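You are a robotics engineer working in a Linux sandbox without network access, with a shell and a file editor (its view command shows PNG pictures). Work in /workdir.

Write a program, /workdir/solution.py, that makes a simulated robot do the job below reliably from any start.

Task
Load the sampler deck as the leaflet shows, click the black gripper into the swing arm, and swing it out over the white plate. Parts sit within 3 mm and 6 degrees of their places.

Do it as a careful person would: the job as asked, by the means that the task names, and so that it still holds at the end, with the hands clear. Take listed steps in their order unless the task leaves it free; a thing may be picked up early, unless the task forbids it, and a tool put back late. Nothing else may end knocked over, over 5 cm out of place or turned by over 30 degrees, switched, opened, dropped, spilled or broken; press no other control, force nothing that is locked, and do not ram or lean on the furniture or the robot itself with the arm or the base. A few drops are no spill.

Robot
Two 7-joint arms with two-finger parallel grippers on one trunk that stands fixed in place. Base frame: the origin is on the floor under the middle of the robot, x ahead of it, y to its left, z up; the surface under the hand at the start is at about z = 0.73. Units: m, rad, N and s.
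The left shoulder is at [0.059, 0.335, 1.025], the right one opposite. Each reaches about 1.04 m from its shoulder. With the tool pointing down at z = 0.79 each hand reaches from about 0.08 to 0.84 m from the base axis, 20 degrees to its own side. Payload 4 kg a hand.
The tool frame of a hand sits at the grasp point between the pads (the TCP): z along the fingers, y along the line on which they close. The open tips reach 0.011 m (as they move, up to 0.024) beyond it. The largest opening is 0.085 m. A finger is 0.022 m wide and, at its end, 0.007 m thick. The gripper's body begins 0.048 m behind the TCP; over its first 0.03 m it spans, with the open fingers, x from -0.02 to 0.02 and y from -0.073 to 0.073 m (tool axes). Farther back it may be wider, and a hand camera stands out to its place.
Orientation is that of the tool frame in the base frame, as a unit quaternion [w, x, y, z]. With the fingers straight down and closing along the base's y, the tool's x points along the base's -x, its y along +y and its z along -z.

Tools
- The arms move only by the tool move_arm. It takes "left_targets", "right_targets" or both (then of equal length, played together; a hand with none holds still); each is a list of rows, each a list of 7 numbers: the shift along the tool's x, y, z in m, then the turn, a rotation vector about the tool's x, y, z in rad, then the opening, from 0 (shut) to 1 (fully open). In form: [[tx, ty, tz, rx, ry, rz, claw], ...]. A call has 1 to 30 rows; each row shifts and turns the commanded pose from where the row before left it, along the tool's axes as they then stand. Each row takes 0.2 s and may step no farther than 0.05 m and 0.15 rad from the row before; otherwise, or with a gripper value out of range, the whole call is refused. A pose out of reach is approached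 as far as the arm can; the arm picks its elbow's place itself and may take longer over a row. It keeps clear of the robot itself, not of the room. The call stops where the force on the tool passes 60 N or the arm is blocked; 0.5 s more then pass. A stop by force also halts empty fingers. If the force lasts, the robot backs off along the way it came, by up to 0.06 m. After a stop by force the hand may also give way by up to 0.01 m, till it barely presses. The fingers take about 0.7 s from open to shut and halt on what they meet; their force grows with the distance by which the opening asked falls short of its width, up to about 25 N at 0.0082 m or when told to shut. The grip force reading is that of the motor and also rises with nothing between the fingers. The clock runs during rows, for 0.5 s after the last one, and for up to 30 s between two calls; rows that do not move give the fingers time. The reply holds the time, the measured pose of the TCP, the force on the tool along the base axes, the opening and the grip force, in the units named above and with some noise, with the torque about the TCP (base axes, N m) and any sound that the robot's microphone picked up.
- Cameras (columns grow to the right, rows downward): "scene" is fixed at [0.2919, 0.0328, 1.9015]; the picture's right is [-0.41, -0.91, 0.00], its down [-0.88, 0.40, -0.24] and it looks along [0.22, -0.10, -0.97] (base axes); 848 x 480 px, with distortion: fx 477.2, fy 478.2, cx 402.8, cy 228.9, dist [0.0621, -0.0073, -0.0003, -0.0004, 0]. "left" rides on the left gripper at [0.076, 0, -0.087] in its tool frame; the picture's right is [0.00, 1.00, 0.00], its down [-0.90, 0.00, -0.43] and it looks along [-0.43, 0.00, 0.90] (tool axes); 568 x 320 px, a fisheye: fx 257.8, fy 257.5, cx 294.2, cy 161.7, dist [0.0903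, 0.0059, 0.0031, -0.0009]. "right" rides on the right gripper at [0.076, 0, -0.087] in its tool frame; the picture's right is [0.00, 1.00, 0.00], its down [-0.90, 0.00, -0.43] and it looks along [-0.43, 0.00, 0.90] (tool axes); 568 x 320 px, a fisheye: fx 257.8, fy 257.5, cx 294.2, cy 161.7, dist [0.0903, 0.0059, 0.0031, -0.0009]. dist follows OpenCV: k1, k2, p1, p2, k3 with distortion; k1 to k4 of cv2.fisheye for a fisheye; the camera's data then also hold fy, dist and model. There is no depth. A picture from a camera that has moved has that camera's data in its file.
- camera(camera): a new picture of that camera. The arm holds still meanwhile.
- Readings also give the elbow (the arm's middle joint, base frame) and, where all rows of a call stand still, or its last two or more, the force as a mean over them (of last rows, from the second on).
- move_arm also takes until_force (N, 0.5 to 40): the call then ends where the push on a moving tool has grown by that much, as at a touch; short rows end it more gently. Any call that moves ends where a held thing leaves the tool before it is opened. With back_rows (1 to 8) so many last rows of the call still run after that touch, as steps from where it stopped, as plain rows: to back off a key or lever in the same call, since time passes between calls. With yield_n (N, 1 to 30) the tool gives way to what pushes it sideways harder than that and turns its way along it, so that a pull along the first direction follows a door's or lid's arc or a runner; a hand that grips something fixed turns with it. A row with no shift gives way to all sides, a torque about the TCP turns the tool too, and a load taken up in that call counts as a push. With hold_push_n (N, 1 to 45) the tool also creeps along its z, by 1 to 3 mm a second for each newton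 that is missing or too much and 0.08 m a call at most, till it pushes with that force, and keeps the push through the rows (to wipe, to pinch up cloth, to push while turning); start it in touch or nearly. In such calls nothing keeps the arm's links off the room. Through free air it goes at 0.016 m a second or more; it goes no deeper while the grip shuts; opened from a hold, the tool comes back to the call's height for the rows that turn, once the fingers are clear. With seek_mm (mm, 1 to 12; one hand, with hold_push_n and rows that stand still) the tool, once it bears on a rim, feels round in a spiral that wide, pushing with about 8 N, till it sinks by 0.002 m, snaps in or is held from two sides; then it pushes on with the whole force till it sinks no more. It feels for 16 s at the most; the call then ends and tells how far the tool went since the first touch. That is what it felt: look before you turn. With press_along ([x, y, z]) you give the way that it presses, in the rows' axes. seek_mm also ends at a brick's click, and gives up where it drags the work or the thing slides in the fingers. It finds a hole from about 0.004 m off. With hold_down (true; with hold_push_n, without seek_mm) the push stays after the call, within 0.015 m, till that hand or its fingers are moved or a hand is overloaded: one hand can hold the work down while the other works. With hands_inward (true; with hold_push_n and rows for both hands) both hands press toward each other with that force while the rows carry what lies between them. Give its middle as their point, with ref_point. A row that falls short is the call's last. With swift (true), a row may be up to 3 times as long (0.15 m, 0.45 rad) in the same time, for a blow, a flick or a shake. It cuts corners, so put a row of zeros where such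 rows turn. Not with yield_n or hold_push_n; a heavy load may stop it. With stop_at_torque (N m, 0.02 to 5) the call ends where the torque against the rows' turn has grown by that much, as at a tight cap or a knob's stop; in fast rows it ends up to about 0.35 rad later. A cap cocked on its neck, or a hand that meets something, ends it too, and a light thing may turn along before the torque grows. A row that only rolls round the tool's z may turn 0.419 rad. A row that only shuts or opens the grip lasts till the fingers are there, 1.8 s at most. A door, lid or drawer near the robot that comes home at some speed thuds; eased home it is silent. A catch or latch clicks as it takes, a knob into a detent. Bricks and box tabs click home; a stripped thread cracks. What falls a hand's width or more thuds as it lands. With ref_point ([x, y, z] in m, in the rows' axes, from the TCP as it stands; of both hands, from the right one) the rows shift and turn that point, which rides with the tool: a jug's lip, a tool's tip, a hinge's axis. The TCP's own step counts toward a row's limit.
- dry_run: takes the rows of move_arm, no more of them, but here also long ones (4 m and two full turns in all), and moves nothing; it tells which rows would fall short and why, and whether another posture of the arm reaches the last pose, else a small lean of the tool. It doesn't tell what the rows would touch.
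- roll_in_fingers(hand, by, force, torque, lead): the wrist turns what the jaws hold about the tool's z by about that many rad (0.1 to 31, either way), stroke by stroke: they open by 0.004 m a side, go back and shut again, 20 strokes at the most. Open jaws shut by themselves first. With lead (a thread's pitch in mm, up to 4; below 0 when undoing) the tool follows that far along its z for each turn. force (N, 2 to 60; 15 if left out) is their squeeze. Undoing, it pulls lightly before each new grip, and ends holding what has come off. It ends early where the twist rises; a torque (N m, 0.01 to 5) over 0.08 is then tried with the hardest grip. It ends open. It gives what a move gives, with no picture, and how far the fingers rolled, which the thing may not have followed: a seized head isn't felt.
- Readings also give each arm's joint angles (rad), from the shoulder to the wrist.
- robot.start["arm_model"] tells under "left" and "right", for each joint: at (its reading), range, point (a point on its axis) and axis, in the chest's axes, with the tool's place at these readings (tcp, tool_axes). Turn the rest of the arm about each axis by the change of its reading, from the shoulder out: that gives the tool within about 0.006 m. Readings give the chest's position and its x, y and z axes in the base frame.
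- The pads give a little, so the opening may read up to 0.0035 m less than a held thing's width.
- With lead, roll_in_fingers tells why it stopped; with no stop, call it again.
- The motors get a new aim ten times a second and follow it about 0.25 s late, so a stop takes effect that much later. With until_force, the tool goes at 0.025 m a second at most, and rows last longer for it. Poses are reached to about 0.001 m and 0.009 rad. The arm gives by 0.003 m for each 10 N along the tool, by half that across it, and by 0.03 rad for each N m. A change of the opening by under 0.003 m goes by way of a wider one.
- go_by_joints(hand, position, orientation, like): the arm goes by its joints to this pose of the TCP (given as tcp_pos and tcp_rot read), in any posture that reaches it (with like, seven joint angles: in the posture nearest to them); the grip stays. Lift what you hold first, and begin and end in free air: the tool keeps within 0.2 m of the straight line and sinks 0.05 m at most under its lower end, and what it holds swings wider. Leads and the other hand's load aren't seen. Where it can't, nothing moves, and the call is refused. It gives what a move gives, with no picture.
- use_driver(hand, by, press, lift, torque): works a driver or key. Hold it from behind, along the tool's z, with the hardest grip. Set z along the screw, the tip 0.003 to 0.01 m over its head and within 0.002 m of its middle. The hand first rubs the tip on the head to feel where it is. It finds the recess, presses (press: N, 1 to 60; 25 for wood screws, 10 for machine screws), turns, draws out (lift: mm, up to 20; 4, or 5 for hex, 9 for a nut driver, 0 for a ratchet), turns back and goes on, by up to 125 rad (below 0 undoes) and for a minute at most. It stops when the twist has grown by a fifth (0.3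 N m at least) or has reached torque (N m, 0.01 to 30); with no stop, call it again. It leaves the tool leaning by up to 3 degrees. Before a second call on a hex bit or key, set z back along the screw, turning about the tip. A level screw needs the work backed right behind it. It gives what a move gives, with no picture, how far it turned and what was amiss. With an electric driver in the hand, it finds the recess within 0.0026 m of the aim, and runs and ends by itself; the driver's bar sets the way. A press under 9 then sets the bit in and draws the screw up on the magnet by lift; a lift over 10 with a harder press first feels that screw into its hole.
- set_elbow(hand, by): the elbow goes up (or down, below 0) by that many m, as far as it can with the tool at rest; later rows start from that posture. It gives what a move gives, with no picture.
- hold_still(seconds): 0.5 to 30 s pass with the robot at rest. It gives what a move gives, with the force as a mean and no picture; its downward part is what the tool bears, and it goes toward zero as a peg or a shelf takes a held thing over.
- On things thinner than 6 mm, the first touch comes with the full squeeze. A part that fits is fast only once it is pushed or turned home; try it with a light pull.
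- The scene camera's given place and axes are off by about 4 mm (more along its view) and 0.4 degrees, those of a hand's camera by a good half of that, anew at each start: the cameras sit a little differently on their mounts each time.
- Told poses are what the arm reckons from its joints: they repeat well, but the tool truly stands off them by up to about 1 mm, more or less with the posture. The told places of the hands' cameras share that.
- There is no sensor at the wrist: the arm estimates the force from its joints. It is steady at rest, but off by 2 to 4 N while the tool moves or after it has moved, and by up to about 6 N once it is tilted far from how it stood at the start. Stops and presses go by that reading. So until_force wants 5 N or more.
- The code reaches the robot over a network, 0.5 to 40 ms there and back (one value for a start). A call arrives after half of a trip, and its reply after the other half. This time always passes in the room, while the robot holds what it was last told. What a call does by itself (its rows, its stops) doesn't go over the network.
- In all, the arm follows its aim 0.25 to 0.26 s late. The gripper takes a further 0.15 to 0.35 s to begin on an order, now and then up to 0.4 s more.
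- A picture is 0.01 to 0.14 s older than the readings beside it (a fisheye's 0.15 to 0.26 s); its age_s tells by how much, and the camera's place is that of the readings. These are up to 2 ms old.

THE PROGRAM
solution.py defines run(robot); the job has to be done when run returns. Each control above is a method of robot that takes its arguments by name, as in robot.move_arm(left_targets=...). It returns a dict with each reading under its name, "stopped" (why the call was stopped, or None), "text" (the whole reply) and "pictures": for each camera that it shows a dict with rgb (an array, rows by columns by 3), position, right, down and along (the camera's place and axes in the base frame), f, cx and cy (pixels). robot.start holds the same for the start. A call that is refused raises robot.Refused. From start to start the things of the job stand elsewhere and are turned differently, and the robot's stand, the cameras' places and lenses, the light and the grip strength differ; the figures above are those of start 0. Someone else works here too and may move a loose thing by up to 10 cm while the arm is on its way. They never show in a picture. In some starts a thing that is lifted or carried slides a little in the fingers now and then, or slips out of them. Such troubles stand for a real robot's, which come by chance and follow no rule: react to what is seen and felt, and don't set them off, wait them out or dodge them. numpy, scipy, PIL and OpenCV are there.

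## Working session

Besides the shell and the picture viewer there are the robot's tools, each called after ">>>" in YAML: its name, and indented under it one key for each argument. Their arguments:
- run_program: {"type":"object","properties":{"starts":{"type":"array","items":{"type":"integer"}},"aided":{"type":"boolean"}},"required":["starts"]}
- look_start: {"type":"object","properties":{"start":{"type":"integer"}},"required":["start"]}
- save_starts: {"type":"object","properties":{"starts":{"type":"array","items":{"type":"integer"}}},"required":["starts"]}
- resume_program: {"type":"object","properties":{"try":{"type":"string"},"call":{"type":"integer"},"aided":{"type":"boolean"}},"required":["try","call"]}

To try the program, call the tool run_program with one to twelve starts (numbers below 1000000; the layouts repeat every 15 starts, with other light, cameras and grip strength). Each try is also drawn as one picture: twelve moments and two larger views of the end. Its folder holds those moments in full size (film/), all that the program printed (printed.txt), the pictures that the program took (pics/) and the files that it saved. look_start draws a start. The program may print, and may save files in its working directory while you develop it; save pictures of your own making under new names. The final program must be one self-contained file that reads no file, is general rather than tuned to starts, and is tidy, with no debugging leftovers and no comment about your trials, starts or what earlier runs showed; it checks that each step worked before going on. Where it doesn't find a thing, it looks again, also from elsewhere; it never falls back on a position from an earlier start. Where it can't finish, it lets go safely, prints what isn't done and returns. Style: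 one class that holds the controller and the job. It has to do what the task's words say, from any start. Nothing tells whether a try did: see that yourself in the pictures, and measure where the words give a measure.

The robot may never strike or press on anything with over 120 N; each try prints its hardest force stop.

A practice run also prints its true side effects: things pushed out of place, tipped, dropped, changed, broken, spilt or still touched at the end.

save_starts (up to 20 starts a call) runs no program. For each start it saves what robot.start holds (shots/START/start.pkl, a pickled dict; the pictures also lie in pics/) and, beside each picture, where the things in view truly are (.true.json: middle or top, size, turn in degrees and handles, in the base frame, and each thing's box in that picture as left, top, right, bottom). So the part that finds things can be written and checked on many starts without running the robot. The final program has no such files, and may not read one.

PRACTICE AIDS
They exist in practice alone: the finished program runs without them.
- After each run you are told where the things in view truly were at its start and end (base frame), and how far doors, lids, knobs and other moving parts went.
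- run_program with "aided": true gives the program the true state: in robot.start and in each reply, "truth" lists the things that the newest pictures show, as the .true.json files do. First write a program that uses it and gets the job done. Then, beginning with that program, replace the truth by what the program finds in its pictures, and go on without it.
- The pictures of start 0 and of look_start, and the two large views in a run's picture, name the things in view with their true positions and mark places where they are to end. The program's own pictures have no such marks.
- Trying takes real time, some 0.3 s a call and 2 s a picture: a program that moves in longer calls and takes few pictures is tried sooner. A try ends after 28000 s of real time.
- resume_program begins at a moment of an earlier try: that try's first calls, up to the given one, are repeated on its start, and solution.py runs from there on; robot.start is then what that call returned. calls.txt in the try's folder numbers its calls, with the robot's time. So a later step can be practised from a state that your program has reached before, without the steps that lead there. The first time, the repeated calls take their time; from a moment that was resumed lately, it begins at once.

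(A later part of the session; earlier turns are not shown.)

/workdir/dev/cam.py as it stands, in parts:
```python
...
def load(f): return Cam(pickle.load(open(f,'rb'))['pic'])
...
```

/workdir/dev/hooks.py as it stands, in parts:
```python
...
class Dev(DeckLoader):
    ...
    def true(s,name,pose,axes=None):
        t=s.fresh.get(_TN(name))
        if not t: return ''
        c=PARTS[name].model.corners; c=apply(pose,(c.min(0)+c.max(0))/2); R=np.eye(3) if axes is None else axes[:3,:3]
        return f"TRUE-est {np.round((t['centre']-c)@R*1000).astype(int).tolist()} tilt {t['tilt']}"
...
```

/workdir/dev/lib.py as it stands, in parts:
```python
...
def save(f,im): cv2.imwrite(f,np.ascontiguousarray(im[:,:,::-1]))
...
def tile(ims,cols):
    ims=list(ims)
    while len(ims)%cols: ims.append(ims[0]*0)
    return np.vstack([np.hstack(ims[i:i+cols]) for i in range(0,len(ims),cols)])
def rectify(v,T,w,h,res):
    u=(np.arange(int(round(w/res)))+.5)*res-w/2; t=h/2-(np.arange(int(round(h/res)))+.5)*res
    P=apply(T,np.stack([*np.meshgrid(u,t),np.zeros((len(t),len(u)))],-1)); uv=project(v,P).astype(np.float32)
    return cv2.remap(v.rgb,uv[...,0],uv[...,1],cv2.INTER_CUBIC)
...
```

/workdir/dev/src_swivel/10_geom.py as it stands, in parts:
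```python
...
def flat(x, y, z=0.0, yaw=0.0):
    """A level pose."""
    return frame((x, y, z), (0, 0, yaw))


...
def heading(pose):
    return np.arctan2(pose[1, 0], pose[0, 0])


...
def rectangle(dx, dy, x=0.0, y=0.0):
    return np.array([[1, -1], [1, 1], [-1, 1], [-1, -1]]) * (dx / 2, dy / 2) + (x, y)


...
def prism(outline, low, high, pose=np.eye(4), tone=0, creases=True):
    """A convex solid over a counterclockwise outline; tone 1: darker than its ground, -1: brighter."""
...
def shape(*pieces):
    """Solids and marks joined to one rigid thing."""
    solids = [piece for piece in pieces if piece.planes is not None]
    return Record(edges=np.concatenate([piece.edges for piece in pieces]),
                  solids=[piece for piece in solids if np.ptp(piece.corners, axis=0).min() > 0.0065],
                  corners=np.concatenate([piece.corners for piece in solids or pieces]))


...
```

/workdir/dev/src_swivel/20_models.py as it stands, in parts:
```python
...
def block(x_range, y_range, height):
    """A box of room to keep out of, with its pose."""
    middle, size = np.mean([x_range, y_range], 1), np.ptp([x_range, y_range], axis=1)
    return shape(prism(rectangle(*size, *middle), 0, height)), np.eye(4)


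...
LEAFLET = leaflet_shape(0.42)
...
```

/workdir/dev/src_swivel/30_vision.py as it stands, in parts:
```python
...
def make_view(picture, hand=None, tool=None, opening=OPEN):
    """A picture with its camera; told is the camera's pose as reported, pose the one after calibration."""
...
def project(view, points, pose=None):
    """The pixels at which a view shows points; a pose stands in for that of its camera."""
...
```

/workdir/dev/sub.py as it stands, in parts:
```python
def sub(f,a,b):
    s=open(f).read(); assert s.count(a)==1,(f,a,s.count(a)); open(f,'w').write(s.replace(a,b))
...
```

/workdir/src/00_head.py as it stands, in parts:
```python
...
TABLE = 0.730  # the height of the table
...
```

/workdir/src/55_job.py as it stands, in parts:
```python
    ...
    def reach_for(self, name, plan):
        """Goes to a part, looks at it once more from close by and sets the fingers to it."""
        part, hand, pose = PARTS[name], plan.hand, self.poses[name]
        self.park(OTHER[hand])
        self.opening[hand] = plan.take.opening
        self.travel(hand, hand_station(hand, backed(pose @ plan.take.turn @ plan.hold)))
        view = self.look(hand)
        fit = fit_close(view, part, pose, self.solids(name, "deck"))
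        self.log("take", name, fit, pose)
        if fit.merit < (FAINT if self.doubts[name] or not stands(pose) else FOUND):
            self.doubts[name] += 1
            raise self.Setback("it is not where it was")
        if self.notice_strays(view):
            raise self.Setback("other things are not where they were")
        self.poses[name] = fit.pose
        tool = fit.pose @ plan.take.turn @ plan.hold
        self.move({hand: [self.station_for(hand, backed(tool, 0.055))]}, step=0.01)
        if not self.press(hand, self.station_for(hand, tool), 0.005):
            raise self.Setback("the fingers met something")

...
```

View /workdir/runs/050_start54/film.png

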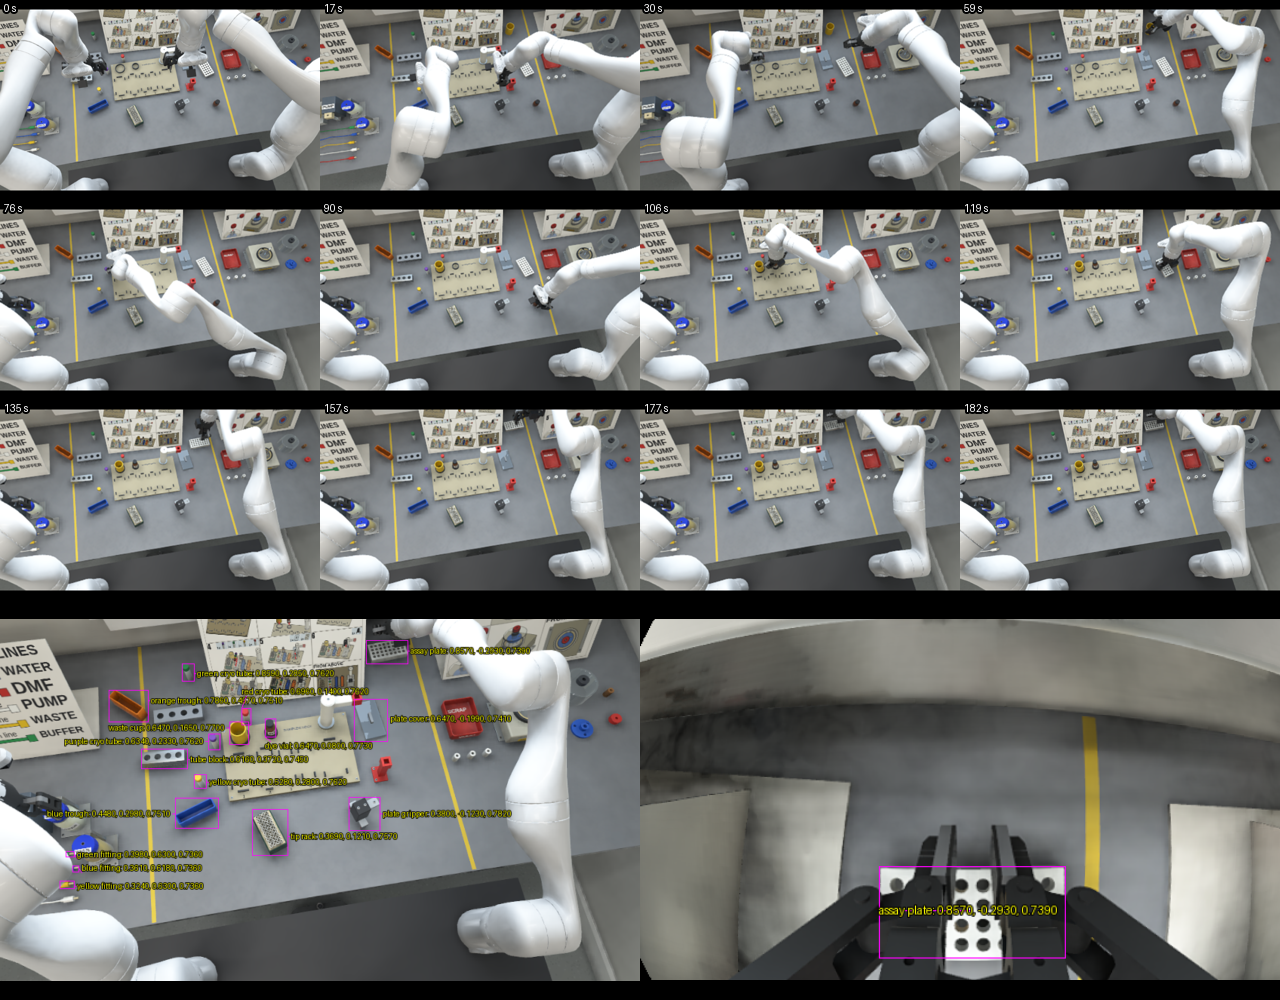

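```bash
cd /workdir && ls runs/049_start54/pics | head -80 | tr '\n' ' ' && python -c "
from PIL import Image
import glob,json
fs=sorted(glob.glob('runs/049_start54/pics/*right.png'))
sel=[]
for f in fs:
    j=json.load(open(f[:-3]+'json'))
    sel.append((j['along'][0],f,j['position']))
sel.sort(reverse=True)
for s in sel[:8]: print(s)
ims=[Image.open(s[1]) for s in sel[:3]]+[Image.open('runs/050_start54/pics/113_right.png')]
W=Image.new('RGB',(1136,640))
for i,m in enumerate(ims): W.paste(m,(568*(i%2),320*(i//2)))
W.save('v/a.png')
"; cat runs/050_start54/pics/113_right.json
```

```text
000_left.json 000_left.png 000_right.json 000_right.png 000_scene.json 000_scene.png 004_left.json 004_left.png 005_right.json 005_right.png 009_left.json 009_left.png 010_right.json 010_right.png 012_left.json 012_left.png 013_right.json 013_right.png 016_left.json 016_left.png 017_right.json 017_right.png 019_left.json 019_left.png 020_right.json 020_right.png 022_left.json 022_left.png 023_right.json 023_right.png 026_left.json 026_left.png 027_right.json 027_right.png 029_left.json 029_left.png 030_right.json 030_right.png 034_right.json 034_right.png 039_right.json 039_right.png 043_right.json 043_right.png 049_right.json 049_right.png 052_right.json 052_right.png 057_right.json 057_right.png 061_right.json 061_right.png 067_right.json 067_right.png 070_right.json 070_right.png 075_right.json 075_right.png 078_right.json 078_right.png 092_right.json 092_right.png 095_right.json 095_right.png 097_right.json 097_right.png 100_right.json 100_right.png 108_right.json 108_right.png 110_right.json 110_right.png 112_right.json 112_right.png 115_right.json 115_right.png 123_right.json 123_right.png 125_right.json 125_right.png (0.4315, 'runs/049_start54/pics/000_right.png', [0.3741, -0.0949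, 1.1828])
(0.2126, 'runs/049_start54/pics/371_right.png', [0.8643, -0.3146, 0.9265])
(0.2119, 'runs/049_start54/pics/477_right.png', [0.8646, -0.3121, 0.9262])
(0.2115, 'runs/049_start54/pics/263_right.png', [0.8641, -0.3135, 0.9253])
(0.1698, 'runs/049_start54/pics/396_right.png', [0.6809, -0.2896, 1.1029])
(0.1685, 'runs/049_start54/pics/285_right.png', [0.6812, -0.0701, 1.103])
(0.1684, 'runs/049_start54/pics/288_right.png', [0.6818, -0.2893, 1.1036])
(0.168, 'runs/049_start54/pics/502_right.png', [0.6813, -0.2902, 1.1029])
{"position": [0.8985, -0.2916, 0.915], "right": [0.0447, -0.999, -0.001], "down": [-0.9868, -0.0439, -0.156], "along": [0.1558, 0.008, -0.9878], "f": 257.8, "cx": 294.2, "cy": 161.7, "fy": 257.5, "dist": [0.0903, 0.0059, 0.0031, -0.0009], "model": "fisheye", "age_s": 0.218}
```

View /workdir/v/a.png

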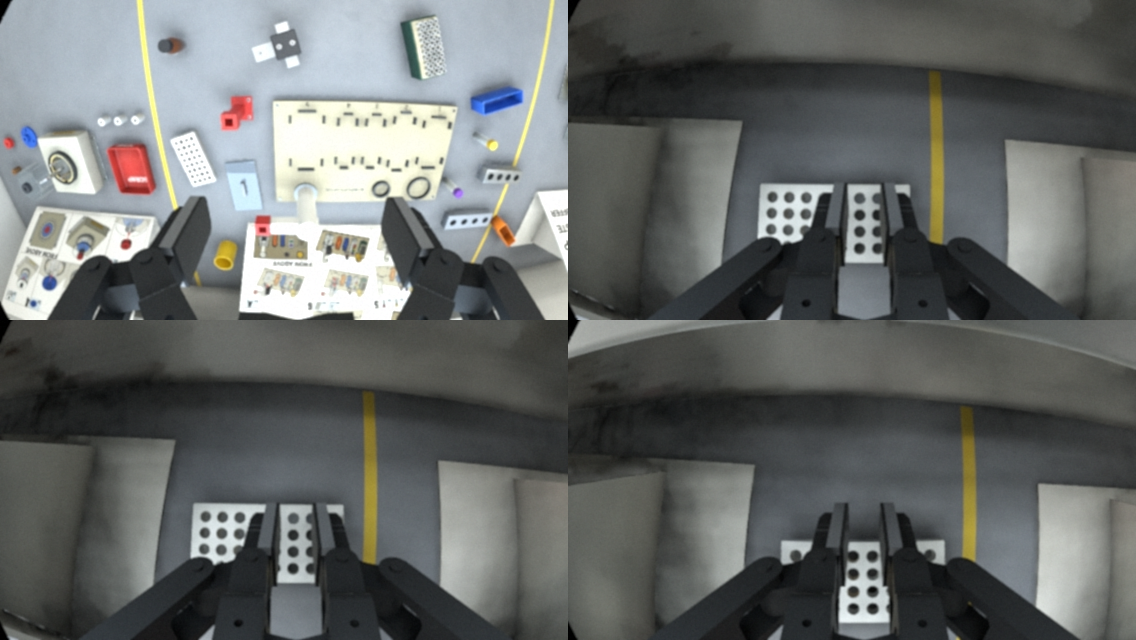

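```bash
cd /workdir && ls shots | sort -n | tr '\n' ' '; python -c "
from PIL import Image
import json
W=Image.new('RGB',(1696,960))
for i,s in enumerate((9,8,4,0)):
    W.paste(Image.open(f'shots/{s}/pics/000_scene.png'),(848*(i%2),480*(i//2)))
    j=json.load(open(f'shots/{s}/pics/000_scene.json')); print(s,j['position'],j['along'])
W.save('v/a.png')"
```

```text
0 1 2 3 4 5 6 7 8 9 10 11 12 13 14 19 34 40 41 42 43 49 50 51 52 53 54 55 56 57 58 59 60 64 79 9 [0.057, 0.2451, 2.184] [0.3032, -0.1348, -0.9433]
8 [0.3072, 0.6914, 1.4861] [0.3164, -0.6796, -0.6618]
4 [-0.0664, 0.9433, 2.2554] [0.3564, -0.5107, -0.7824]
0 [0.2919, 0.0328, 1.9015] [0.2211, -0.1005, -0.97]
```

View /workdir/v/a.png

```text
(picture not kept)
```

```bash
cd /workdir && cat src/00_head.py && grep -n "FIXTURES" -B3 -A12 src/20_models.py | head -80; cat dev/lib.py | head -50
```

```text
"""Loads a sampler deck as its leaflet shows, clicks the gripper into the swing arm and swings it over the plate.

Every thing is known by a model of its edges. The models are searched for in the pictures of the hand cameras and
fitted to them; the deck serves to calibrate these cameras. Each transfer is planned against the models, watched by
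the camera of the hand that makes it and checked afterwards. Lengths are in m and angles in rad unless noted; a pose
is a 4 x 4 matrix, in the robot's base frame unless noted.
"""

from contextlib import suppress
from functools import lru_cache
from itertools import combinations, permutations, product
from types import SimpleNamespace as Record

import cv2
import numpy as np
from numpy.linalg import inv as inverse
from scipy.fft import fft2, ifft2
from scipy.optimize import linprog
from scipy.spatial import ConvexHull
from scipy.spatial.transform import Rotation

TABLE = 0.730  # the height of the table
OPEN = 0.085  # the widest opening of the fingers
FINGER = 0.022  # the width of a finger

# Moving
SETTLE = 4  # rows at rest before a picture
STANDOFF = 0.07  # how far a hand stands back from a grip while it looks
HOVER = 0.012  # how far a load hangs over what is to guide it
CLEARANCE = 0.018  # the distance kept from things on the way
CRUISE = 0.89  # the height at which an empty hand prefers to travel
BOWS = (0, 0.06, -0.06, 0.12, -0.12, 0.19, -0.19)  # sideways detours
LEANS = (0, 10, -10, 20, -20, 30, -30, 38, -38, 46, -46, 54)  # degrees by which a hand may lean in a grip
SLANTS = (22, 32, 42, 12)  # degrees by which the fingers may come aslant at a part, so as to turn it
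PULLS = (0.075, 0.05)  # how far the fingers may pull to draw a part nearer
AWKWARD = 6.0  # a transfer that costs more than this may go by way of a free spot
NUDGES = np.array([(0, 0), (-1, 0), (1, 0), (0, 1), (0, -1), (-2, 0), (2, 0)])  # small steps round a place

# Seeing; the merit of a fit goes from 0 to 1
FAINT, FOUND, LIKELY, SURE = 0.2, 0.3, 0.38, 0.72
NOTHING = Record(pose=np.eye(4), merit=0.0, count=0)
PIXEL_NOISE = 1.0

# Checking
SEATED = 0.004  # how far any corner of a part on its place may be off
AT_STOP = 0.03  # how far the swing arm may stand from its stop
GOES = 12  # transfers allowed for one part, those to free spots included


97-                  mark(rectangle(0.012, 0.012, SOCKET[0]), SOCKET[2], tone=1))
98-POST = shape(prism(rectangle(0.044, 0.044), 0, 0.007), prism(rectangle(0.025, 0.025), 0, 0.091))
99-# What the hands keep clear of round the deck: the red post, the bench's other gear and its back
100:FIXTURES = [(POST, flat(-0.09, -0.235)),
101-            block((0.145, 0.185), (0.219, 0.351), 0.024), block((-0.228, -0.142), (0.465, 0.7), 0.12),
102-            block((-0.14, -0.02), (0.525, 0.7), 0.12), block((-0.1, 0.09), (-0.57, -0.435), 0.03),
103-            block((-0.08, 0.09), (-0.7, -0.57), 0.08), block((0.39, 0.5), (-0.8, 0.8), 0.3),
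104-            (LEAFLET, flat(0.105, 0.715)), (LEAFLET, flat(0.165, -0.68))]
105-
106-
import sys,pickle,glob,json,os,time
exec(''.join(open(f).read() for f in sorted(glob.glob('/workdir/src/*.py'))))
np.set_printoptions(precision=4,suppress=True,linewidth=160)
def tool_of(r,h):
    q=r[h+'_tcp_rot']; return frame(r[h+'_tcp_pos'],Rotation.from_quat([*q[1:],q[0]]).as_matrix())
def loadv(f):
    d=pickle.load(open(f,'rb')); r=d['r']; p=d['pic']
    n=os.path.basename(f); h=d.get('hand') or ('left' if n[0] in 'th' else 'right')
    tool=make_view(p).told@inverse(frame([.0758,0,-.0865],[-0.3485,-0.3485,1.5428]))
    v=make_view(p,h,tool,d.get('opening',OPEN)); v.truth={t['name']:t for t in d.get('truth') or []}; v.name=os.path.basename(f)[:-4]
    return v
def save(f,im): cv2.imwrite(f,np.ascontiguousarray(im[:,:,::-1]))
def overlay(v,items,sc=4,box=None,reach=2,size=None,mask=False):
    ms=[m for m in (match_edges(v,s,T,reach) for s,T in items) if m]
    uv=np.concatenate([m.target-m.offset[:,None]*m.across for m in ms]) if ms else np.array([[284,160.]])
    if size:
        c=(uv.min(0)+uv.max(0))/2; sc=min(size/(np.ptp(uv,axis=0).max()+16),10); o=c-size/sc/2; wh=(size,size)
    else: o=np.zeros(2); wh=(int(v.rgb.shape[1]*sc),int(v.rgb.shape[0]*sc))
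    rgb=v.rgb.copy()
    if mask: rgb[~v.clear,0]=200
    im=cv2.warpAffine(rgb,np.float32([[sc,0,-o[0]*sc],[0,sc,-o[1]*sc]]),wh,flags=cv2.INTER_CUBIC)
    for m in ms:
        p=m.target-m.offset[:,None]*m.across
        for a,w,of in zip(p,m.weight,m.offset):
            cv2.circle(im,tuple(((a-o)*sc*16).astype(int)),18,(0,255,0) if w>.3 and abs(of)<.8 else (255,0,255),-1,cv2.LINE_AA,4)
    cv2.putText(im,getattr(v,'name',''),(3,14),0,.5,(255,255,0),1)
    return im
def tile(ims,cols):
    ims=list(ims)
    while len(ims)%cols: ims.append(ims[0]*0)
    return np.vstack([np.hstack(ims[i:i+cols]) for i in range(0,len(ims),cols)])
def rectify(v,T,w,h,res):
    u=(np.arange(int(round(w/res)))+.5)*res-w/2; t=h/2-(np.arange(int(round(h/res)))+.5)*res
    P=apply(T,np.stack([*np.meshgrid(u,t),np.zeros((len(t),len(u)))],-1)); uv=project(v,P).astype(np.float32)
    return cv2.remap(v.rgb,uv[...,0],uv[...,1],cv2.INTER_CUBIC)
def grid(im,res,step=0.01):
    im=im.copy(); h,w=im.shape[:2]; ov=im.copy()
    for i in range(-80,81):
        c=(255,0,255) if i%5==0 else (0,255,255)
        x=int(round(w/2+i*step/res-.5)); y=int(round(h/2+i*step/res-.5))
        cv2.line(ov,(x,0),(x,h),c,1); cv2.line(ov,(0,y),(w,y),c,1)
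    return cv2.addWeighted(im,0.7,ov,0.3,0)
MOUNTS=pickle.load(open('/workdir/dev/mounts.pkl','rb'))
def cal(f,s):
    v=loadv(f); m=MOUNTS[s][1][v.hand]; v.pose=v.told@frame(m[:3],m[3:]); return v
def loadset(s):
    d=pickle.load(open(f'/workdir/set/{s}.pkl','rb')); V=[]
    for i,(p,h,tool,op) in enumerate(d['rec']):
        v=make_view(p,h,tool,op); v.pose=v.told@d['mount'][h]; v.name=f'{s}/{i}'; V.append(v)
    return Record(views=V,truth=d['truth'],deck=d['deck'],mount=d['mount'],s=s)
```

```bash
cd /workdir && python -c "
from PIL import Image, ImageDraw
W=Image.new('RGB',(1500,1000))
boxes={9:(110,50),8:(90,205),4:(140,185)}
for i,(s,(x,y)) in enumerate(boxes.items()):
    im=Image.open(f'shots/{s}/pics/000_scene.png').crop((x,y,x+100,y+200)).resize((500,1000),Image.BICUBIC)
    d=ImageDraw.Draw(im)
    for u in range(0,100,10): d.text((u*5,2),str(x+u),fill='red'); d.line((u*5,0,u*5,8),fill='red')
    for v in range(0,200,10): d.text((2,v*5),str(y+v),fill='red'); d.line((0,v*5,8,v*5),fill='red')
    W.paste(im,(500*i,0))
W.save('v/a.png')"; sed -n 1,60p src/30_vision.py
```

```text
# ---------------------------------------------------------------- pictures

def make_view(picture, hand=None, tool=None, opening=OPEN):
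    """A picture with its camera; told is the camera's pose as reported, pose the one after calibration."""
    u, _, v = np.linalg.svd(np.c_[picture["right"], picture["down"], picture["along"]])
    told = frame(picture["position"], u @ v)
    view = Record(hand=hand, tool=tool, told=told, pose=told, fisheye=picture["model"] == "fisheye",
                  focal=np.array([picture["f"], picture["fy"]]), centre=np.array([picture["cx"], picture["cy"]]),
                  dist=np.array(picture["dist"], float), rgb=np.asarray(picture["rgb"], np.uint8))
    view.image = cv2.GaussianBlur(view.rgb.astype(np.float32), (0, 0), 0.6)
    blind = (cv2.blur(view.rgb.max(2), (5, 5)) < 3).astype(np.uint8)
    if hand:
        for piece in finger_outlines(opening):
            pixels = project(view, apply(tool, piece)).round().astype(np.int32)
            cv2.fillConvexPoly(blind, cv2.convexHull(pixels), 1)
    blind[[0, -1]] = 1
    blind[:, [0, -1]] = 1
    view.clear = cv2.dilate(blind, np.ones((7, 7), np.uint8)) == 0
    return view


def project(view, points, pose=None):
    """The pixels at which a view shows points; a pose stands in for that of its camera."""
    pose = view.pose if pose is None else pose
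    q = (np.asarray(points, float) - pose[:3, 3]) @ pose[:3, :3]
    radius = np.hypot(q[..., 0], q[..., 1]) + 1e-12
    angle = np.minimum(np.arctan2(radius, q[..., 2]), 1.5)
    k = view.dist
    if view.fisheye:
        s = angle * angle
        bent = angle * (1 + s * (k[0] + s * (k[1] + s * (k[2] + s * k[3]))))
    else:
        slope = np.minimum(np.tan(angle), 1.6)
        bent = slope * (1 + slope ** 2 * (k[0] + slope ** 2 * k[1]))
    return q[..., :2] * (bent / radius)[..., None] * view.focal + view.centre


def in_sight(view, pixels):
    """Which of the pixels lie within the picture and beside the fingers."""
    height, width = view.clear.shape
    column = np.clip(pixels[..., 0].round(), 0, width - 1).astype(int)
    row = np.clip(pixels[..., 1].round(), 0, height - 1).astype(int)
    return view.clear[row, column]


def lookup(image, pixels):
    """The image's values at sub-pixel places, given as rows of places."""
    pixels = pixels.astype(np.float32)
    return cv2.remap(image, pixels[..., 0], pixels[..., 1], cv2.INTER_LINEAR, borderMode=cv2.BORDER_REPLICATE)


def unobstructed(view, points, solids):
    """Which of the points none of the solids hides."""
    eye = view.pose[:3, 3]
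    low, high = np.r_[points, [eye]].min(0), np.r_[points, [eye]].max(0)
    between = [solid for solid in solids if (solid.corners.min(0) < high).all() and (solid.corners.max(0) > low).all()]
    return ~hidden(points, eye, between, -0.001)


def match_edges(view, model, pose, reach, others=()):
```

View /workdir/v/a.png

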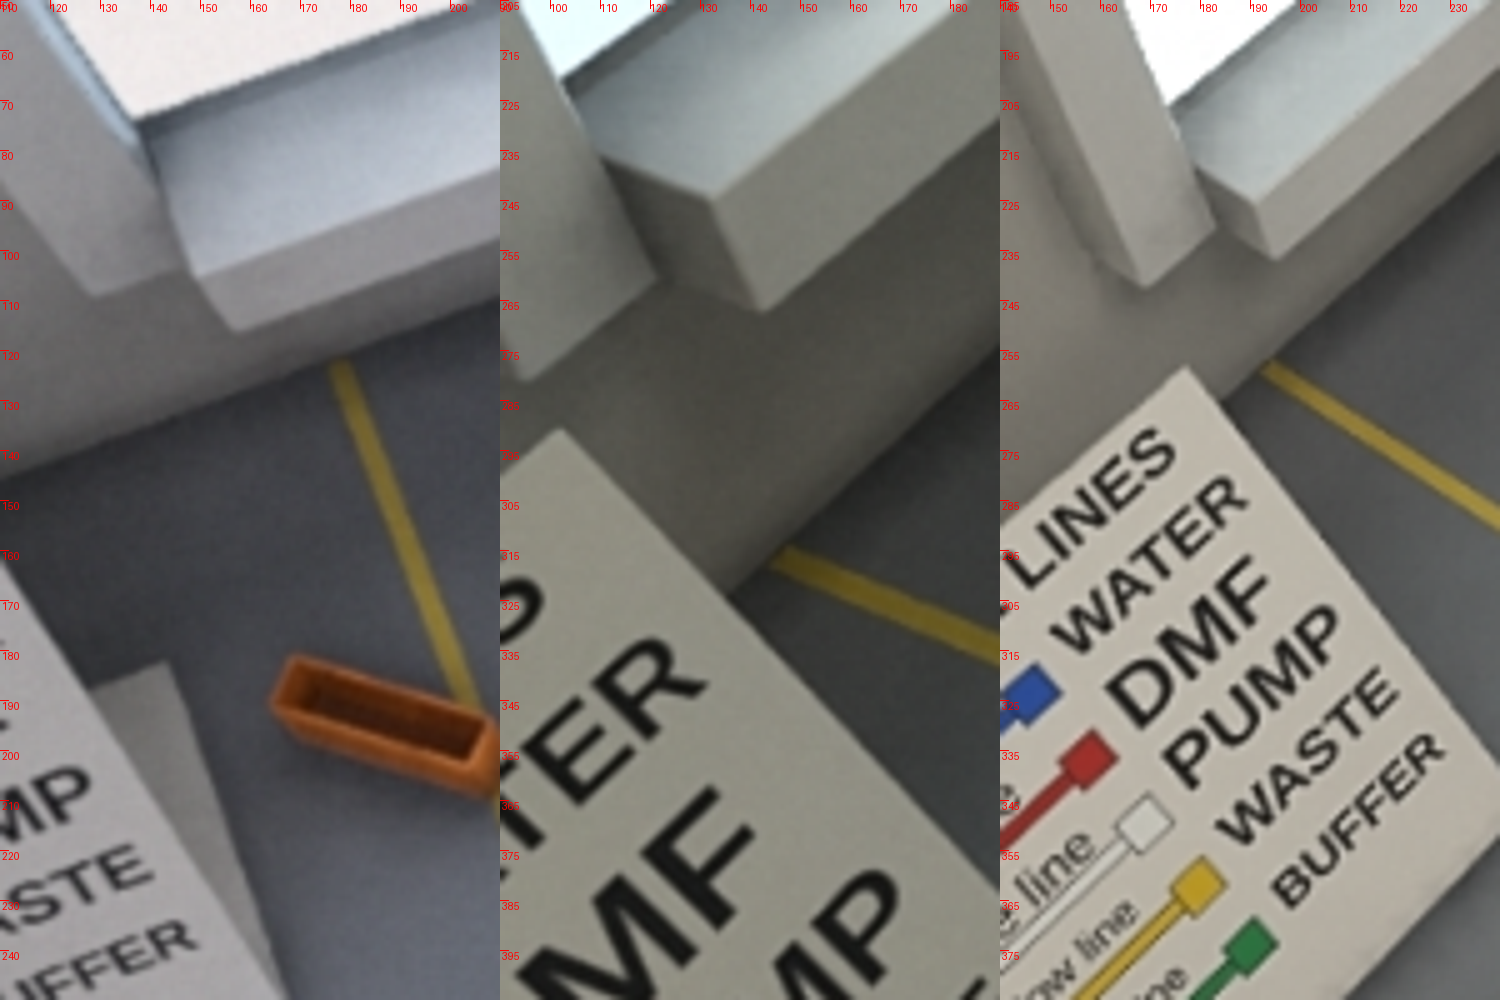

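```bash
cd /workdir && cat > dev/t52.py <<'EOF'
exec(open('/workdir/dev/lib.py').read())
from scipy.optimize import least_squares
obs={9:[(149,105.4),(157.4,116.4),(178,122.4)],8:[(132.4,244.4),(142.4,267.6),(145.6,316)],4:[(190.6,225.4),(195,237),(193.4,258.6)]}
V={};Y={};D={}
for s in obs:
    st=pickle.load(open(f'shots/{s}/start.pkl','rb')); v=V[s]=make_view(st['pictures']['scene'])
    r=least_squares(lambda p:project(v,np.r_[p,TABLE])-np.array(obs[s][2])+.5,[1,.4]); Y[s]=r.x
    t={x['name']:x for x in json.load(open(f'shots/{s}/pics/000_scene.true.json'))} if isinstance(json.load(open(f'shots/{s}/pics/000_scene.true.json')),list) else None
    D[s]=np.array(t['swing arm']['centre'][:2])+(-0.08,0.14) if t and 'swing arm' in t else None
    print(s,'yellow end',Y[s],'deck',D[s],'rel',None if D[s] is None else Y[s]-D[s])
for k in (0,1):
    r=least_squares(lambda p:np.concatenate([project(V[s],p+np.r_[Y[s],0])-np.array(obs[s][k])+.5 for s in obs]),[0,0,.9]); print(k,r.x,np.round(r.fun,1))
EOF
python dev/t52.py; grep -n "def block" -A8 src/*.py; sed -n 1,40p src/15_arm.py; grep -n "def hand_points" -A25 src/*.py
```

```text
9 yellow end [1.0003 0.4277] deck None rel None
8 yellow end [0.9898 0.3236] deck None rel None
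4 yellow end [1.0542 0.373 ] deck None rel None
0 [-0.0814  0.0145  0.9505] [ 0.1  0.  -0.  -0.2 -0.1  0.3]
1 [-0.0792  0.0142  0.9009] [-0.  -0.1  0.1 -0.1 -0.1  0.3]
src/20_models.py:85:def block(x_range, y_range, height):
src/20_models.py-86-    """A box of room to keep out of, with its pose."""
src/20_models.py-87-    middle, size = np.mean([x_range, y_range], 1), np.ptp([x_range, y_range], axis=1)
src/20_models.py-88-    return shape(prism(rectangle(*size, *middle), 0, height)), np.eye(4)
src/20_models.py-89-
src/20_models.py-90-
src/20_models.py-91-DECK = deck_shape()
src/20_models.py-92-LEAFLET = leaflet_shape(0.42)
src/20_models.py-93-TABLE_TOP = prism(rectangle(3, 3), TABLE - 0.1, TABLE)
# ---------------------------------------------------------------- the arms
# A station is a tool pose as [x, y, z, yaw, lean toward x, lean toward y]. The yaw counts on past half a turn, as
# the wrist does; at 0 the hand's camera stands toward the robot.

SIDE = {"left": 1, "right": -1}
OTHER = {"left": "right", "right": "left"}
DOWN = np.diag([-1.0, 1.0, -1.0])
BONES = (0.421, 0.314)  # upper arm and forearm
SHOULDER = np.array([0.059, 0.335, 1.025])  # of the left arm


def station_pose(station):
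    return frame(station[:3], turning((station[5], -station[4], 0)) @ turning((0, 0, station[3])) @ DOWN)


def pose_station(pose, near_yaw):
    """The station of a pose, with the yaw that is nearest to a given one."""
    along = pose[:3, 2]
    lean = unit(along[:2]) * np.arccos(np.clip(-along[2], -1, 1))
    yaw = heading(turning((-lean[1], lean[0], 0)) @ pose[:3, :3] @ DOWN)
    return np.array([*pose[:3, 3], near_yaw + wrap(yaw - near_yaw), *lean])


def told_tool(reply, hand):
    """A tool's pose as the robot reports it."""
    w, x, y, z = reply[hand + "_tcp_rot"]
    return frame(reply[hand + "_tcp_pos"], Rotation.from_quat([x, y, z, w]).as_matrix())


def shifted(station, shift):
    return station + np.r_[shift, 0, 0, 0]


def arm_span(hand, station):
    """The line from the shoulder to the wrist."""
    return apply(station_pose(station), (0, 0, -0.31)) - SHOULDER * (1, SIDE[hand], 1)


def posture(hand, station):
    """The arm with its elbow on top: its length, the upper arm's rise, the wrist's bend downward and its twist."""
src/20_models.py:22:def hand_points(opening):
src/20_models.py-23-    """Points all over the gripper, its camera and the wrist, in the tool frame."""
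src/20_models.py-24-    def box(xs, half, zs):
src/20_models.py-25-        return np.array([(x, y, z) for x in xs for y in (-half, half) for z in zs])
src/20_models.py-26-
src/20_models.py-27-    pieces = [*finger_outlines(opening), box((-0.056, -0.03), 0.016, (-0.078, -0.13)),
src/20_models.py-28-              box((0.063, 0.1), 0.013, (-0.08, -0.12)), box((0.035, 0.084), 0.045, (-0.123, -0.175))]
src/20_models.py-29-    points = [np.linspace(a, b, int(np.linalg.norm(a - b) / 0.009) + 2)
src/20_models.py-30-              for piece in pieces for a, b in combinations(piece, 2)]
src/20_models.py-31-    points += [np.c_[circle(0.08 if z > -0.25 else 0.1), np.full(24, z)] for z in np.arange(-0.088, -0.36, -0.016)]
src/20_models.py-32-    points = np.concatenate(points)
src/20_models.py-33-    return points[np.unique((points / (0.006, 0.004, 0.006)).round(), axis=0, return_index=True)[1]]
src/20_models.py-34-
src/20_models.py-35-
src/20_models.py-36-# ---------------------------------------------------------------- the things of the job
src/20_models.py-37-# Each thing has its origin under its middle and its long side along x. Places are given in the deck's frame.
src/20_models.py-38-
src/20_models.py-39-DECK_SIZE = np.array([0.210, 0.350])
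src/20_models.py-40-DECK_TOP = 0.012
src/20_models.py-41-PIVOT = (0.080, -0.115)  # the axis of the swing arm
src/20_models.py-42-SLOT_X = -0.030
src/20_models.py-43-# What the leaflet puts into slots 1 to 5 (y, length, width) and into the two rings (x, y, outer diameter)
src/20_models.py-44-SLOTS = {"tip rack": (0.135, 0.100, 0.050), "tube block": (0.066, 0.112, 0.034), "blue trough": (0.010, 0.100, 0.028),
src/20_models.py-45-         "orange trough": (-0.042, 0.100, 0.028), "assay plate": (-0.115, 0.108, 0.054)}
src/20_models.py-46-RINGS = {"waste cup": (0.072, 0.125, 0.053), "dye vial": (0.072, 0.040, 0.037)}
src/20_models.py-47-SOCKET = (0.074, 0, 0.130)  # its mouth, in the swing arm's frame
```

```bash
cd /workdir && ls set | tr '\n' ' ' && cat > dev/t53.py <<'EOF'
exec(open('/workdir/dev/lib.py').read())
decks={}
for f in glob.glob('set/*.pkl'):
    s=int(os.path.basename(f)[:-4]); 
    if os.path.exists(f'shots/{s}/start.pkl'): decks.setdefault(s%15,(s,pickle.load(open(f,'rb'))['deck']))
ims=[]
for l in sorted(decks):
    s,deck=decks[l]; v=make_view(pickle.load(open(f'shots/{s}/start.pkl','rb'))['pictures']['scene'])
    im=rectify(v,deck@flat(0.40,0,0,-np.pi/2),1.3,0.2,0.002)
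    for x,c in ((0.39,(255,0,0)),(0.44,(0,255,0))):
        y=int(round((0.5-x)/0.002)); im[y,::6]=c
    cv2.putText(im,f'{s} {deck[0,3]:.3f} {deck[1,3]:.3f} {np.degrees(heading(deck)):.1f}',(3,14),0,.5,(255,255,0),1); ims.append(im)
save('v/a.png',tile(ims,2))
EOF
python dev/t53.py
```

```text
0.pkl 1.pkl 10.pkl 11.pkl 12.pkl 13.pkl 14.pkl 2.pkl 3.pkl 4.pkl 5.pkl 6.pkl 7.pkl 8.pkl 9.pkl 
```

View /workdir/v/a.png

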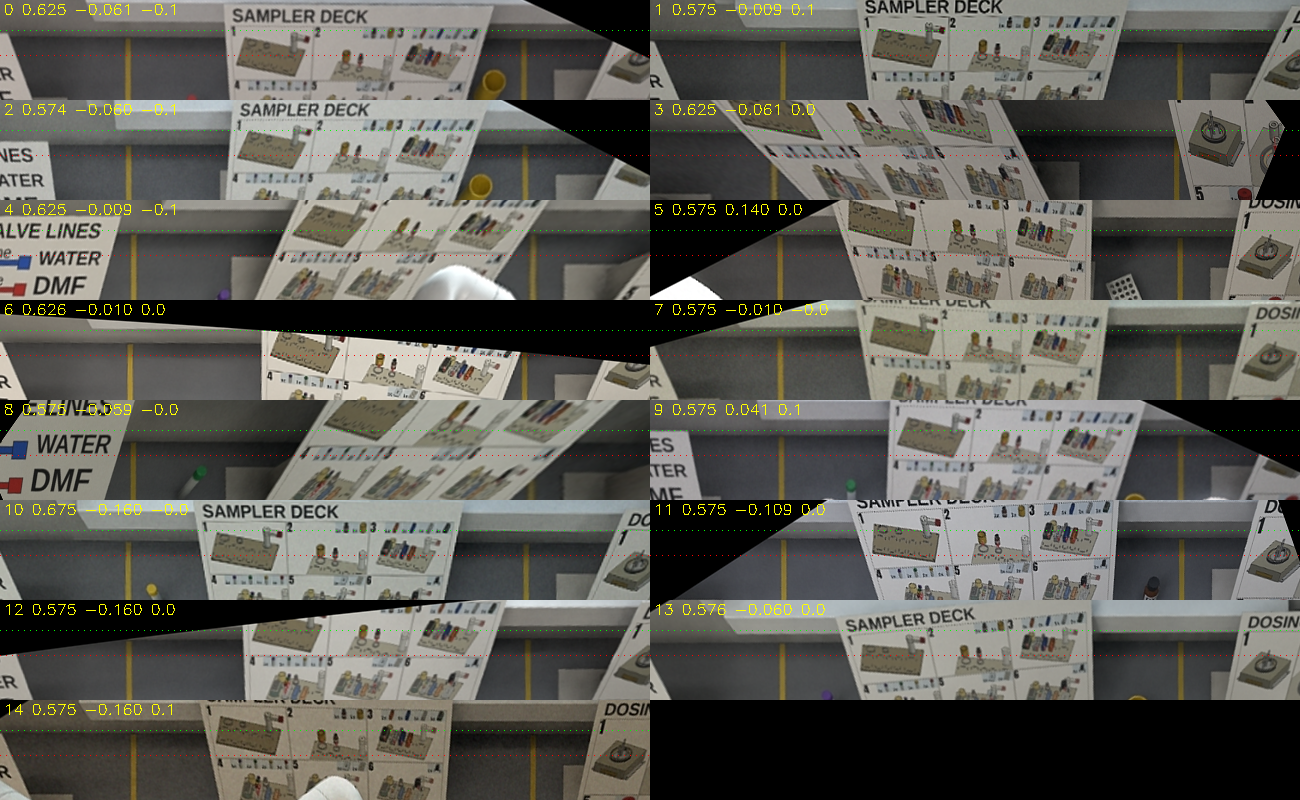

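```bash
cd /workdir && python - <<'EOF'
exec(open('dev/sub.py').read())
sub('src/20_models.py','def block(x_range, y_range, height):','def block(x_range, y_range, top, bottom=0):')
sub('src/20_models.py','return shape(prism(rectangle(*size, *middle), 0, height)), np.eye(4)','return shape(prism(rectangle(*size, *middle), bottom, top)), np.eye(4)')
sub('src/20_models.py',"the red post, the bench's other gear and its back","the red post, the bench's other gear, the wall and the window sill")
sub('src/20_models.py',"block((0.39, 0.5), (-0.8, 0.8), 0.3),\n            (LEAFLET","block((0.39, 0.5), (-0.8, 0.8), 0.6),\n            block((0.338, 0.4), (-0.8, 0.42), 0.225, 0.165),\n            (LEAFLET")
import re
t=open('src/55_job.py').read().replace('the fingers met something','the hand met something'); open('src/55_job.py','w').write(t)
EOF
sed -n 99,106p src/20_models.py; cat runs/041_start131/printed.txt; grep -l "met something" runs/0[34]*/printed.txt; cat dev/t51.py; cat dev/both.sh
```

```text
# What the hands keep clear of round the deck: the red post, the bench's other gear, the wall and the window sill
FIXTURES = [(POST, flat(-0.09, -0.235)),
            block((0.145, 0.185), (0.219, 0.351), 0.024), block((-0.228, -0.142), (0.465, 0.7), 0.12),
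            block((-0.14, -0.02), (0.525, 0.7), 0.12), block((-0.1, 0.09), (-0.57, -0.435), 0.03),
            block((-0.08, 0.09), (-0.7, -0.57), 0.08), block((0.39, 0.5), (-0.8, 0.8), 0.6),
            block((0.338, 0.4), (-0.8, 0.42), 0.225, 0.165),
            (LEAFLET, flat(0.105, 0.715)), (LEAFLET, flat(0.165, -0.68))]

Setback with the orange trough: the fingers met something.
The deck is loaded and the gripper is swung out over the plate.
runs/035_start103/printed.txt
runs/039_start114/printed.txt
runs/041_start131/printed.txt
runs/044_start12/printed.txt
runs/049_start38/printed.txt
runs/049_start54/printed.txt
exec(open('/workdir/dev/lib.py').read())
if 'plan_drawing' not in globals(): exec(open('/workdir/dev/draw_plan.py').read())
base=[]
for s in range(15):
    d=pickle.load(open(f'/workdir/set/{s}.pkl','rb')); base.append((d['deck'],{n:tpose(n,d['truth']) for n in PARTS}))
C=pickle.load(open('/workdir/dev/drops.pkl','rb')); FIX={}
for s,n,p in C: FIX.setdefault(s,{k:p[k] for k in ('deck','leaflet','swing arm')})
print('#',hold_pose(Record(width=0,depth=.01,aim=flat(0,0,0,np.pi/2)),.5)[:3,2])
def solve(L,n,mode):
    L=Record(**vars(L)); M=object.__new__(DeckLoader); M.poses=dict(L.poses); M.seated=list(L.seated); M.failures=[]; P=PARTS[n]; out=''
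    M.carry_out=lambda o,p:M.poses.__setitem__(o,p.leave.pose)
    for go in range(7):
        start=M.poses[n]; S=M.solids(n)
        if plan_transfer(P,start,M.goal(n),M.poses['deck'],S,[]).hand: return out+'.'
        for m in mode:
            plan=(plan_drawing if m=='d' else plan_swivel)(P,start,S,[])
            if plan.hand: break
        if plan.hand and m=='d':
            back=plan.grip.aim@flat(0,plan.grip.width/2); M.poses[n]=start@plan.take.turn@back@flat(0,-.8*plan.pull,0,-180*plan.pull*back[0,3])@inverse(back); out+='d'
        elif plan.hand:
            y=plan.hold[:2,1]; sw=wrap(np.arctan2(y[1],y[0])-np.pi/2,np.pi); sw-=np.sign(sw)*np.radians(7)*(plan.grip.width>.04)
            M.poses[n]=start@plan.take.turn@plan.grip.aim@flat(0,0,0,sw)@inverse(plan.grip.aim); out+='s'
        elif M.make_room(n): out+='r'
        else: break
    return out+'X'
for seed in range(int(sys.argv[1]),int(os.environ.get('N',40)),2):
    rng=np.random.default_rng(seed); s=seed%15; L=object.__new__(DeckLoader); L.poses={**FIX[s],**base[s][1]}; L.seated=[]; L.failures=[]
    n=['assay plate','orange trough','assay plate','tip rack','tube block','assay plate','plate cover'][seed%7]; P=PARTS[n]
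    for m in PARTS:
        if m==n: break
        L.poses[m]=L.goal(m); L.seated.append(m)
    for tries in range(400):
        right='plate' in n
        xy=apply(L.poses['deck'],(rng.uniform(.1,.3),rng.uniform(-.42,-.28) if right else rng.uniform(.14,.44),0))[:2]
        v=xy-(0.059,np.sign(xy[1])*.335); pose=flat(*xy,TABLE,np.arctan2(v[1],v[0])+np.pi/2+rng.uniform(-.45,.45)+(rng.uniform(0,3) if 'cover' in n else 0))
        if .72<np.linalg.norm(v)<.86 and room_round(P,pose,L.solids(n),.05)>.014 and not best_transfer(P,pose,free_spots(P,L.poses['deck'],L.solids(n))[:4],L.solids(n)+[TABLE_TOP],[]).hand: break
    else: continue
    L.poses[n]=pose; t0=time.time()
    print(seed,n,'r %.3f'%np.linalg.norm(v),np.round(apply(inverse(L.poses['deck']),pose[:3,3])[:2],2),[solve(L,n,m) for m in os.environ.get('MODES','s,d').split(',')],'%.0fs'%(time.time()-t0),flush=True)
#!/bin/bash
cd /workdir; export OMP_NUM_THREADS=1 OPENBLAS_NUM_THREADS=1
python3 $1 0 2 > /tmp/o0 2>&1 & python3 $1 1 2 > /tmp/o1 2>&1; wait; sort -n /tmp/o0 /tmp/o1 > /tmp/o
```

```bash
cd /workdir && cat dev/t46.py; ls dev/*.py | tr '\n' ' '
```

```text
exec(open('/workdir/dev/lib.py').read())
# planner on mixed random layouts
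base=[]
for s in range(15):
    d=pickle.load(open(f'/workdir/set/{s}.pkl','rb')); base.append((d['deck'],{n:tpose(n,d['truth']) for n in PARTS}))
C=pickle.load(open('/workdir/dev/drops.pkl','rb')); FIX={}
for s,n,p in C: FIX.setdefault(s,{k:p[k] for k in ('deck','leaflet','swing arm')})
def mk(poses):
    L=object.__new__(DeckLoader); L.poses=poses; L.failures=[]; L.seated=[]; return L
def gap(L,n,pose): return gaps(apply(pose,PARTS[n].points)+(0,0,.001),L.solids(n),0.1).min()
reach=lambda p:min(np.hypot(p[0,3]-0.059,p[1,3]-y) for y in (.335,-.335))
G={n:[] for n in PARTS}; RM=0
for s in range(15):
    L=mk({**FIX[s],**base[s][1]})
    for n in PARTS: G[n].append(gap(L,n,L.poses[n])); RM=max(RM,reach(L.poses[n]))
if sys.argv[1]=='0': print('#',{n:np.round(sorted(G[n])[:2],3).tolist() for n in G},RM,flush=True)
for seed in (eval(os.environ["SEEDS"]) if "SEEDS" in os.environ else range(int(os.environ.get("N",80))))[int(sys.argv[1])::int(sys.argv[2])]:
    rng=np.random.default_rng(seed); s=seed%15; L=mk(dict(FIX[s])); t0=time.time()
    for n in sorted(PARTS,key=lambda n:rng.random()):
        while True:
            k=rng.integers(15); xy=(base[k][1][n]-base[k][0]+FIX[s]['deck'])[:2,3]+rng.normal(0,.035,2); pose=flat(*xy,TABLE,rng.uniform(0,6.283)*(not PARTS[n].round))
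            if gap(L,n,pose)>0.018 and reach(pose)<RM and xy[0]>0.29: L.poses[n]=pose; break
    out=[]
    for n in PARTS:
        P=PARTS[n]; moves=0
        for step in range(5):
            plan=L.plan_for(n)
            if not plan.hand:
                other=[]; L.carry_out=lambda o,p:(other.append(o),L.poses.__setitem__(o,p.leave.pose))
                if L.make_room(n): out.append(f'{n}:room({other[0]})'); continue
                out.append(f'{n}:NOPLAN{np.round(apply(inverse(L.poses["deck"])@L.poses[n],P.middle)[:2],3).tolist()}'); break
            start=L.poses[n]; h=plan.hand
            park=np.array([0.41, 0.56 * SIDE[h], 1.0, np.pi * SIDE[h], 0, 0])
            a=hand_station(h,backed(start@plan.take.turn@plan.hold))
            if route(h,park,a,hand_points(round(plan.take.opening,3))[::2],L.obstacles(),False) is None: out.append(n+':NOROUTE1')
            if not plan.leave:
                sw=wrap(heading(plan.hold@inverse(hold_pose(plan.grip,0)))+0,np.pi); y=plan.hold[:2,1]; sw=wrap(np.arctan2(y[1],y[0])-np.pi/2,np.pi)
                out.append(f'{n}:swivel{np.degrees(sw):.0f} r{reach(start):.3f} c{plan.cost:.0f}'); sw-=np.sign(sw)*np.radians(7)*(plan.grip.width>.04)
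                L.poses[n]=start@plan.take.turn@plan.grip.aim@flat(0,0,0,sw)@inverse(plan.grip.aim); continue
            del L.poses[n]
            b=shifted(hand_station(h,start@plan.take.turn@plan.hold),(0,0,HOVER+0.007))
            c=hand_station(h,moved(plan.leave.pose@plan.leave.turn@plan.hold,(0,0,P.depth+HOVER)))
            pts=np.r_[hand_points(round(plan.grip.width,3))[::2],apply(inverse(plan.hold),np.r_[P.points,P.points-(0,0,.008)])]
            if route(h,b,c,pts,L.obstacles(),True) is None: out.append(n+':NOROUTE2')
            L.poses[n]=plan.leave.pose
            if plan.cost>12: out.append(f'{n}:c{plan.cost:.0f}')
            if plan.final: break
        else: out.append(n+':LOOP')
        L.poses[n]=L.goal(n); L.seated.append(n)
    print(seed,s,out,'%.0fs'%(time.time()-t0),flush=True)
dev/base.py dev/cam.py dev/collect.py dev/cup.py dev/dg.py dev/draw_plan.py dev/drop.py dev/ends.py dev/exp.py dev/final_035.py dev/final_039.py dev/final_041.py dev/fit2.py dev/fitdeck.py dev/fitparts.py dev/held.py dev/hook_test.py dev/hooks.py dev/jr.py dev/lay.py dev/lib.py dev/lint.py dev/mkastray.py dev/mkcarry.py dev/mkdrops.py dev/mkres.py dev/ps.py dev/pv.py dev/rebuild.py dev/res.py dev/res122.py dev/sheet.py dev/show.py dev/slant.py dev/sol_014.py dev/sol_015.py dev/sol_017.py dev/sol_018.py dev/sol_021.py dev/sol_032.py dev/sub.py dev/t1.py dev/t10.py dev/t11.py dev/t12.py dev/t13.py dev/t13b.py dev/t14.py dev/t15.py dev/t16.py dev/t17.py dev/t17b.py dev/t2.py dev/t20.py dev/t21.py dev/t22.py dev/t23.py dev/t24.py dev/t25.py dev/t26.py dev/t27.py dev/t28.py dev/t29.py dev/t3.py dev/t30.py dev/t31.py dev/t32.py dev/t33.py dev/t34.py dev/t35.py dev/t36.py dev/t4.py dev/t40.py dev/t41.py dev/t42.py dev/t43.py dev/t44.py dev/t45.py dev/t46.py dev/t47.py dev/t48.py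 dev/t49.py dev/t5.py dev/t50.py dev/t51.py dev/t52.py dev/t53.py dev/t6.py dev/t7.py dev/t8.py dev/t9.py dev/vat.py dev/zv.py 
```

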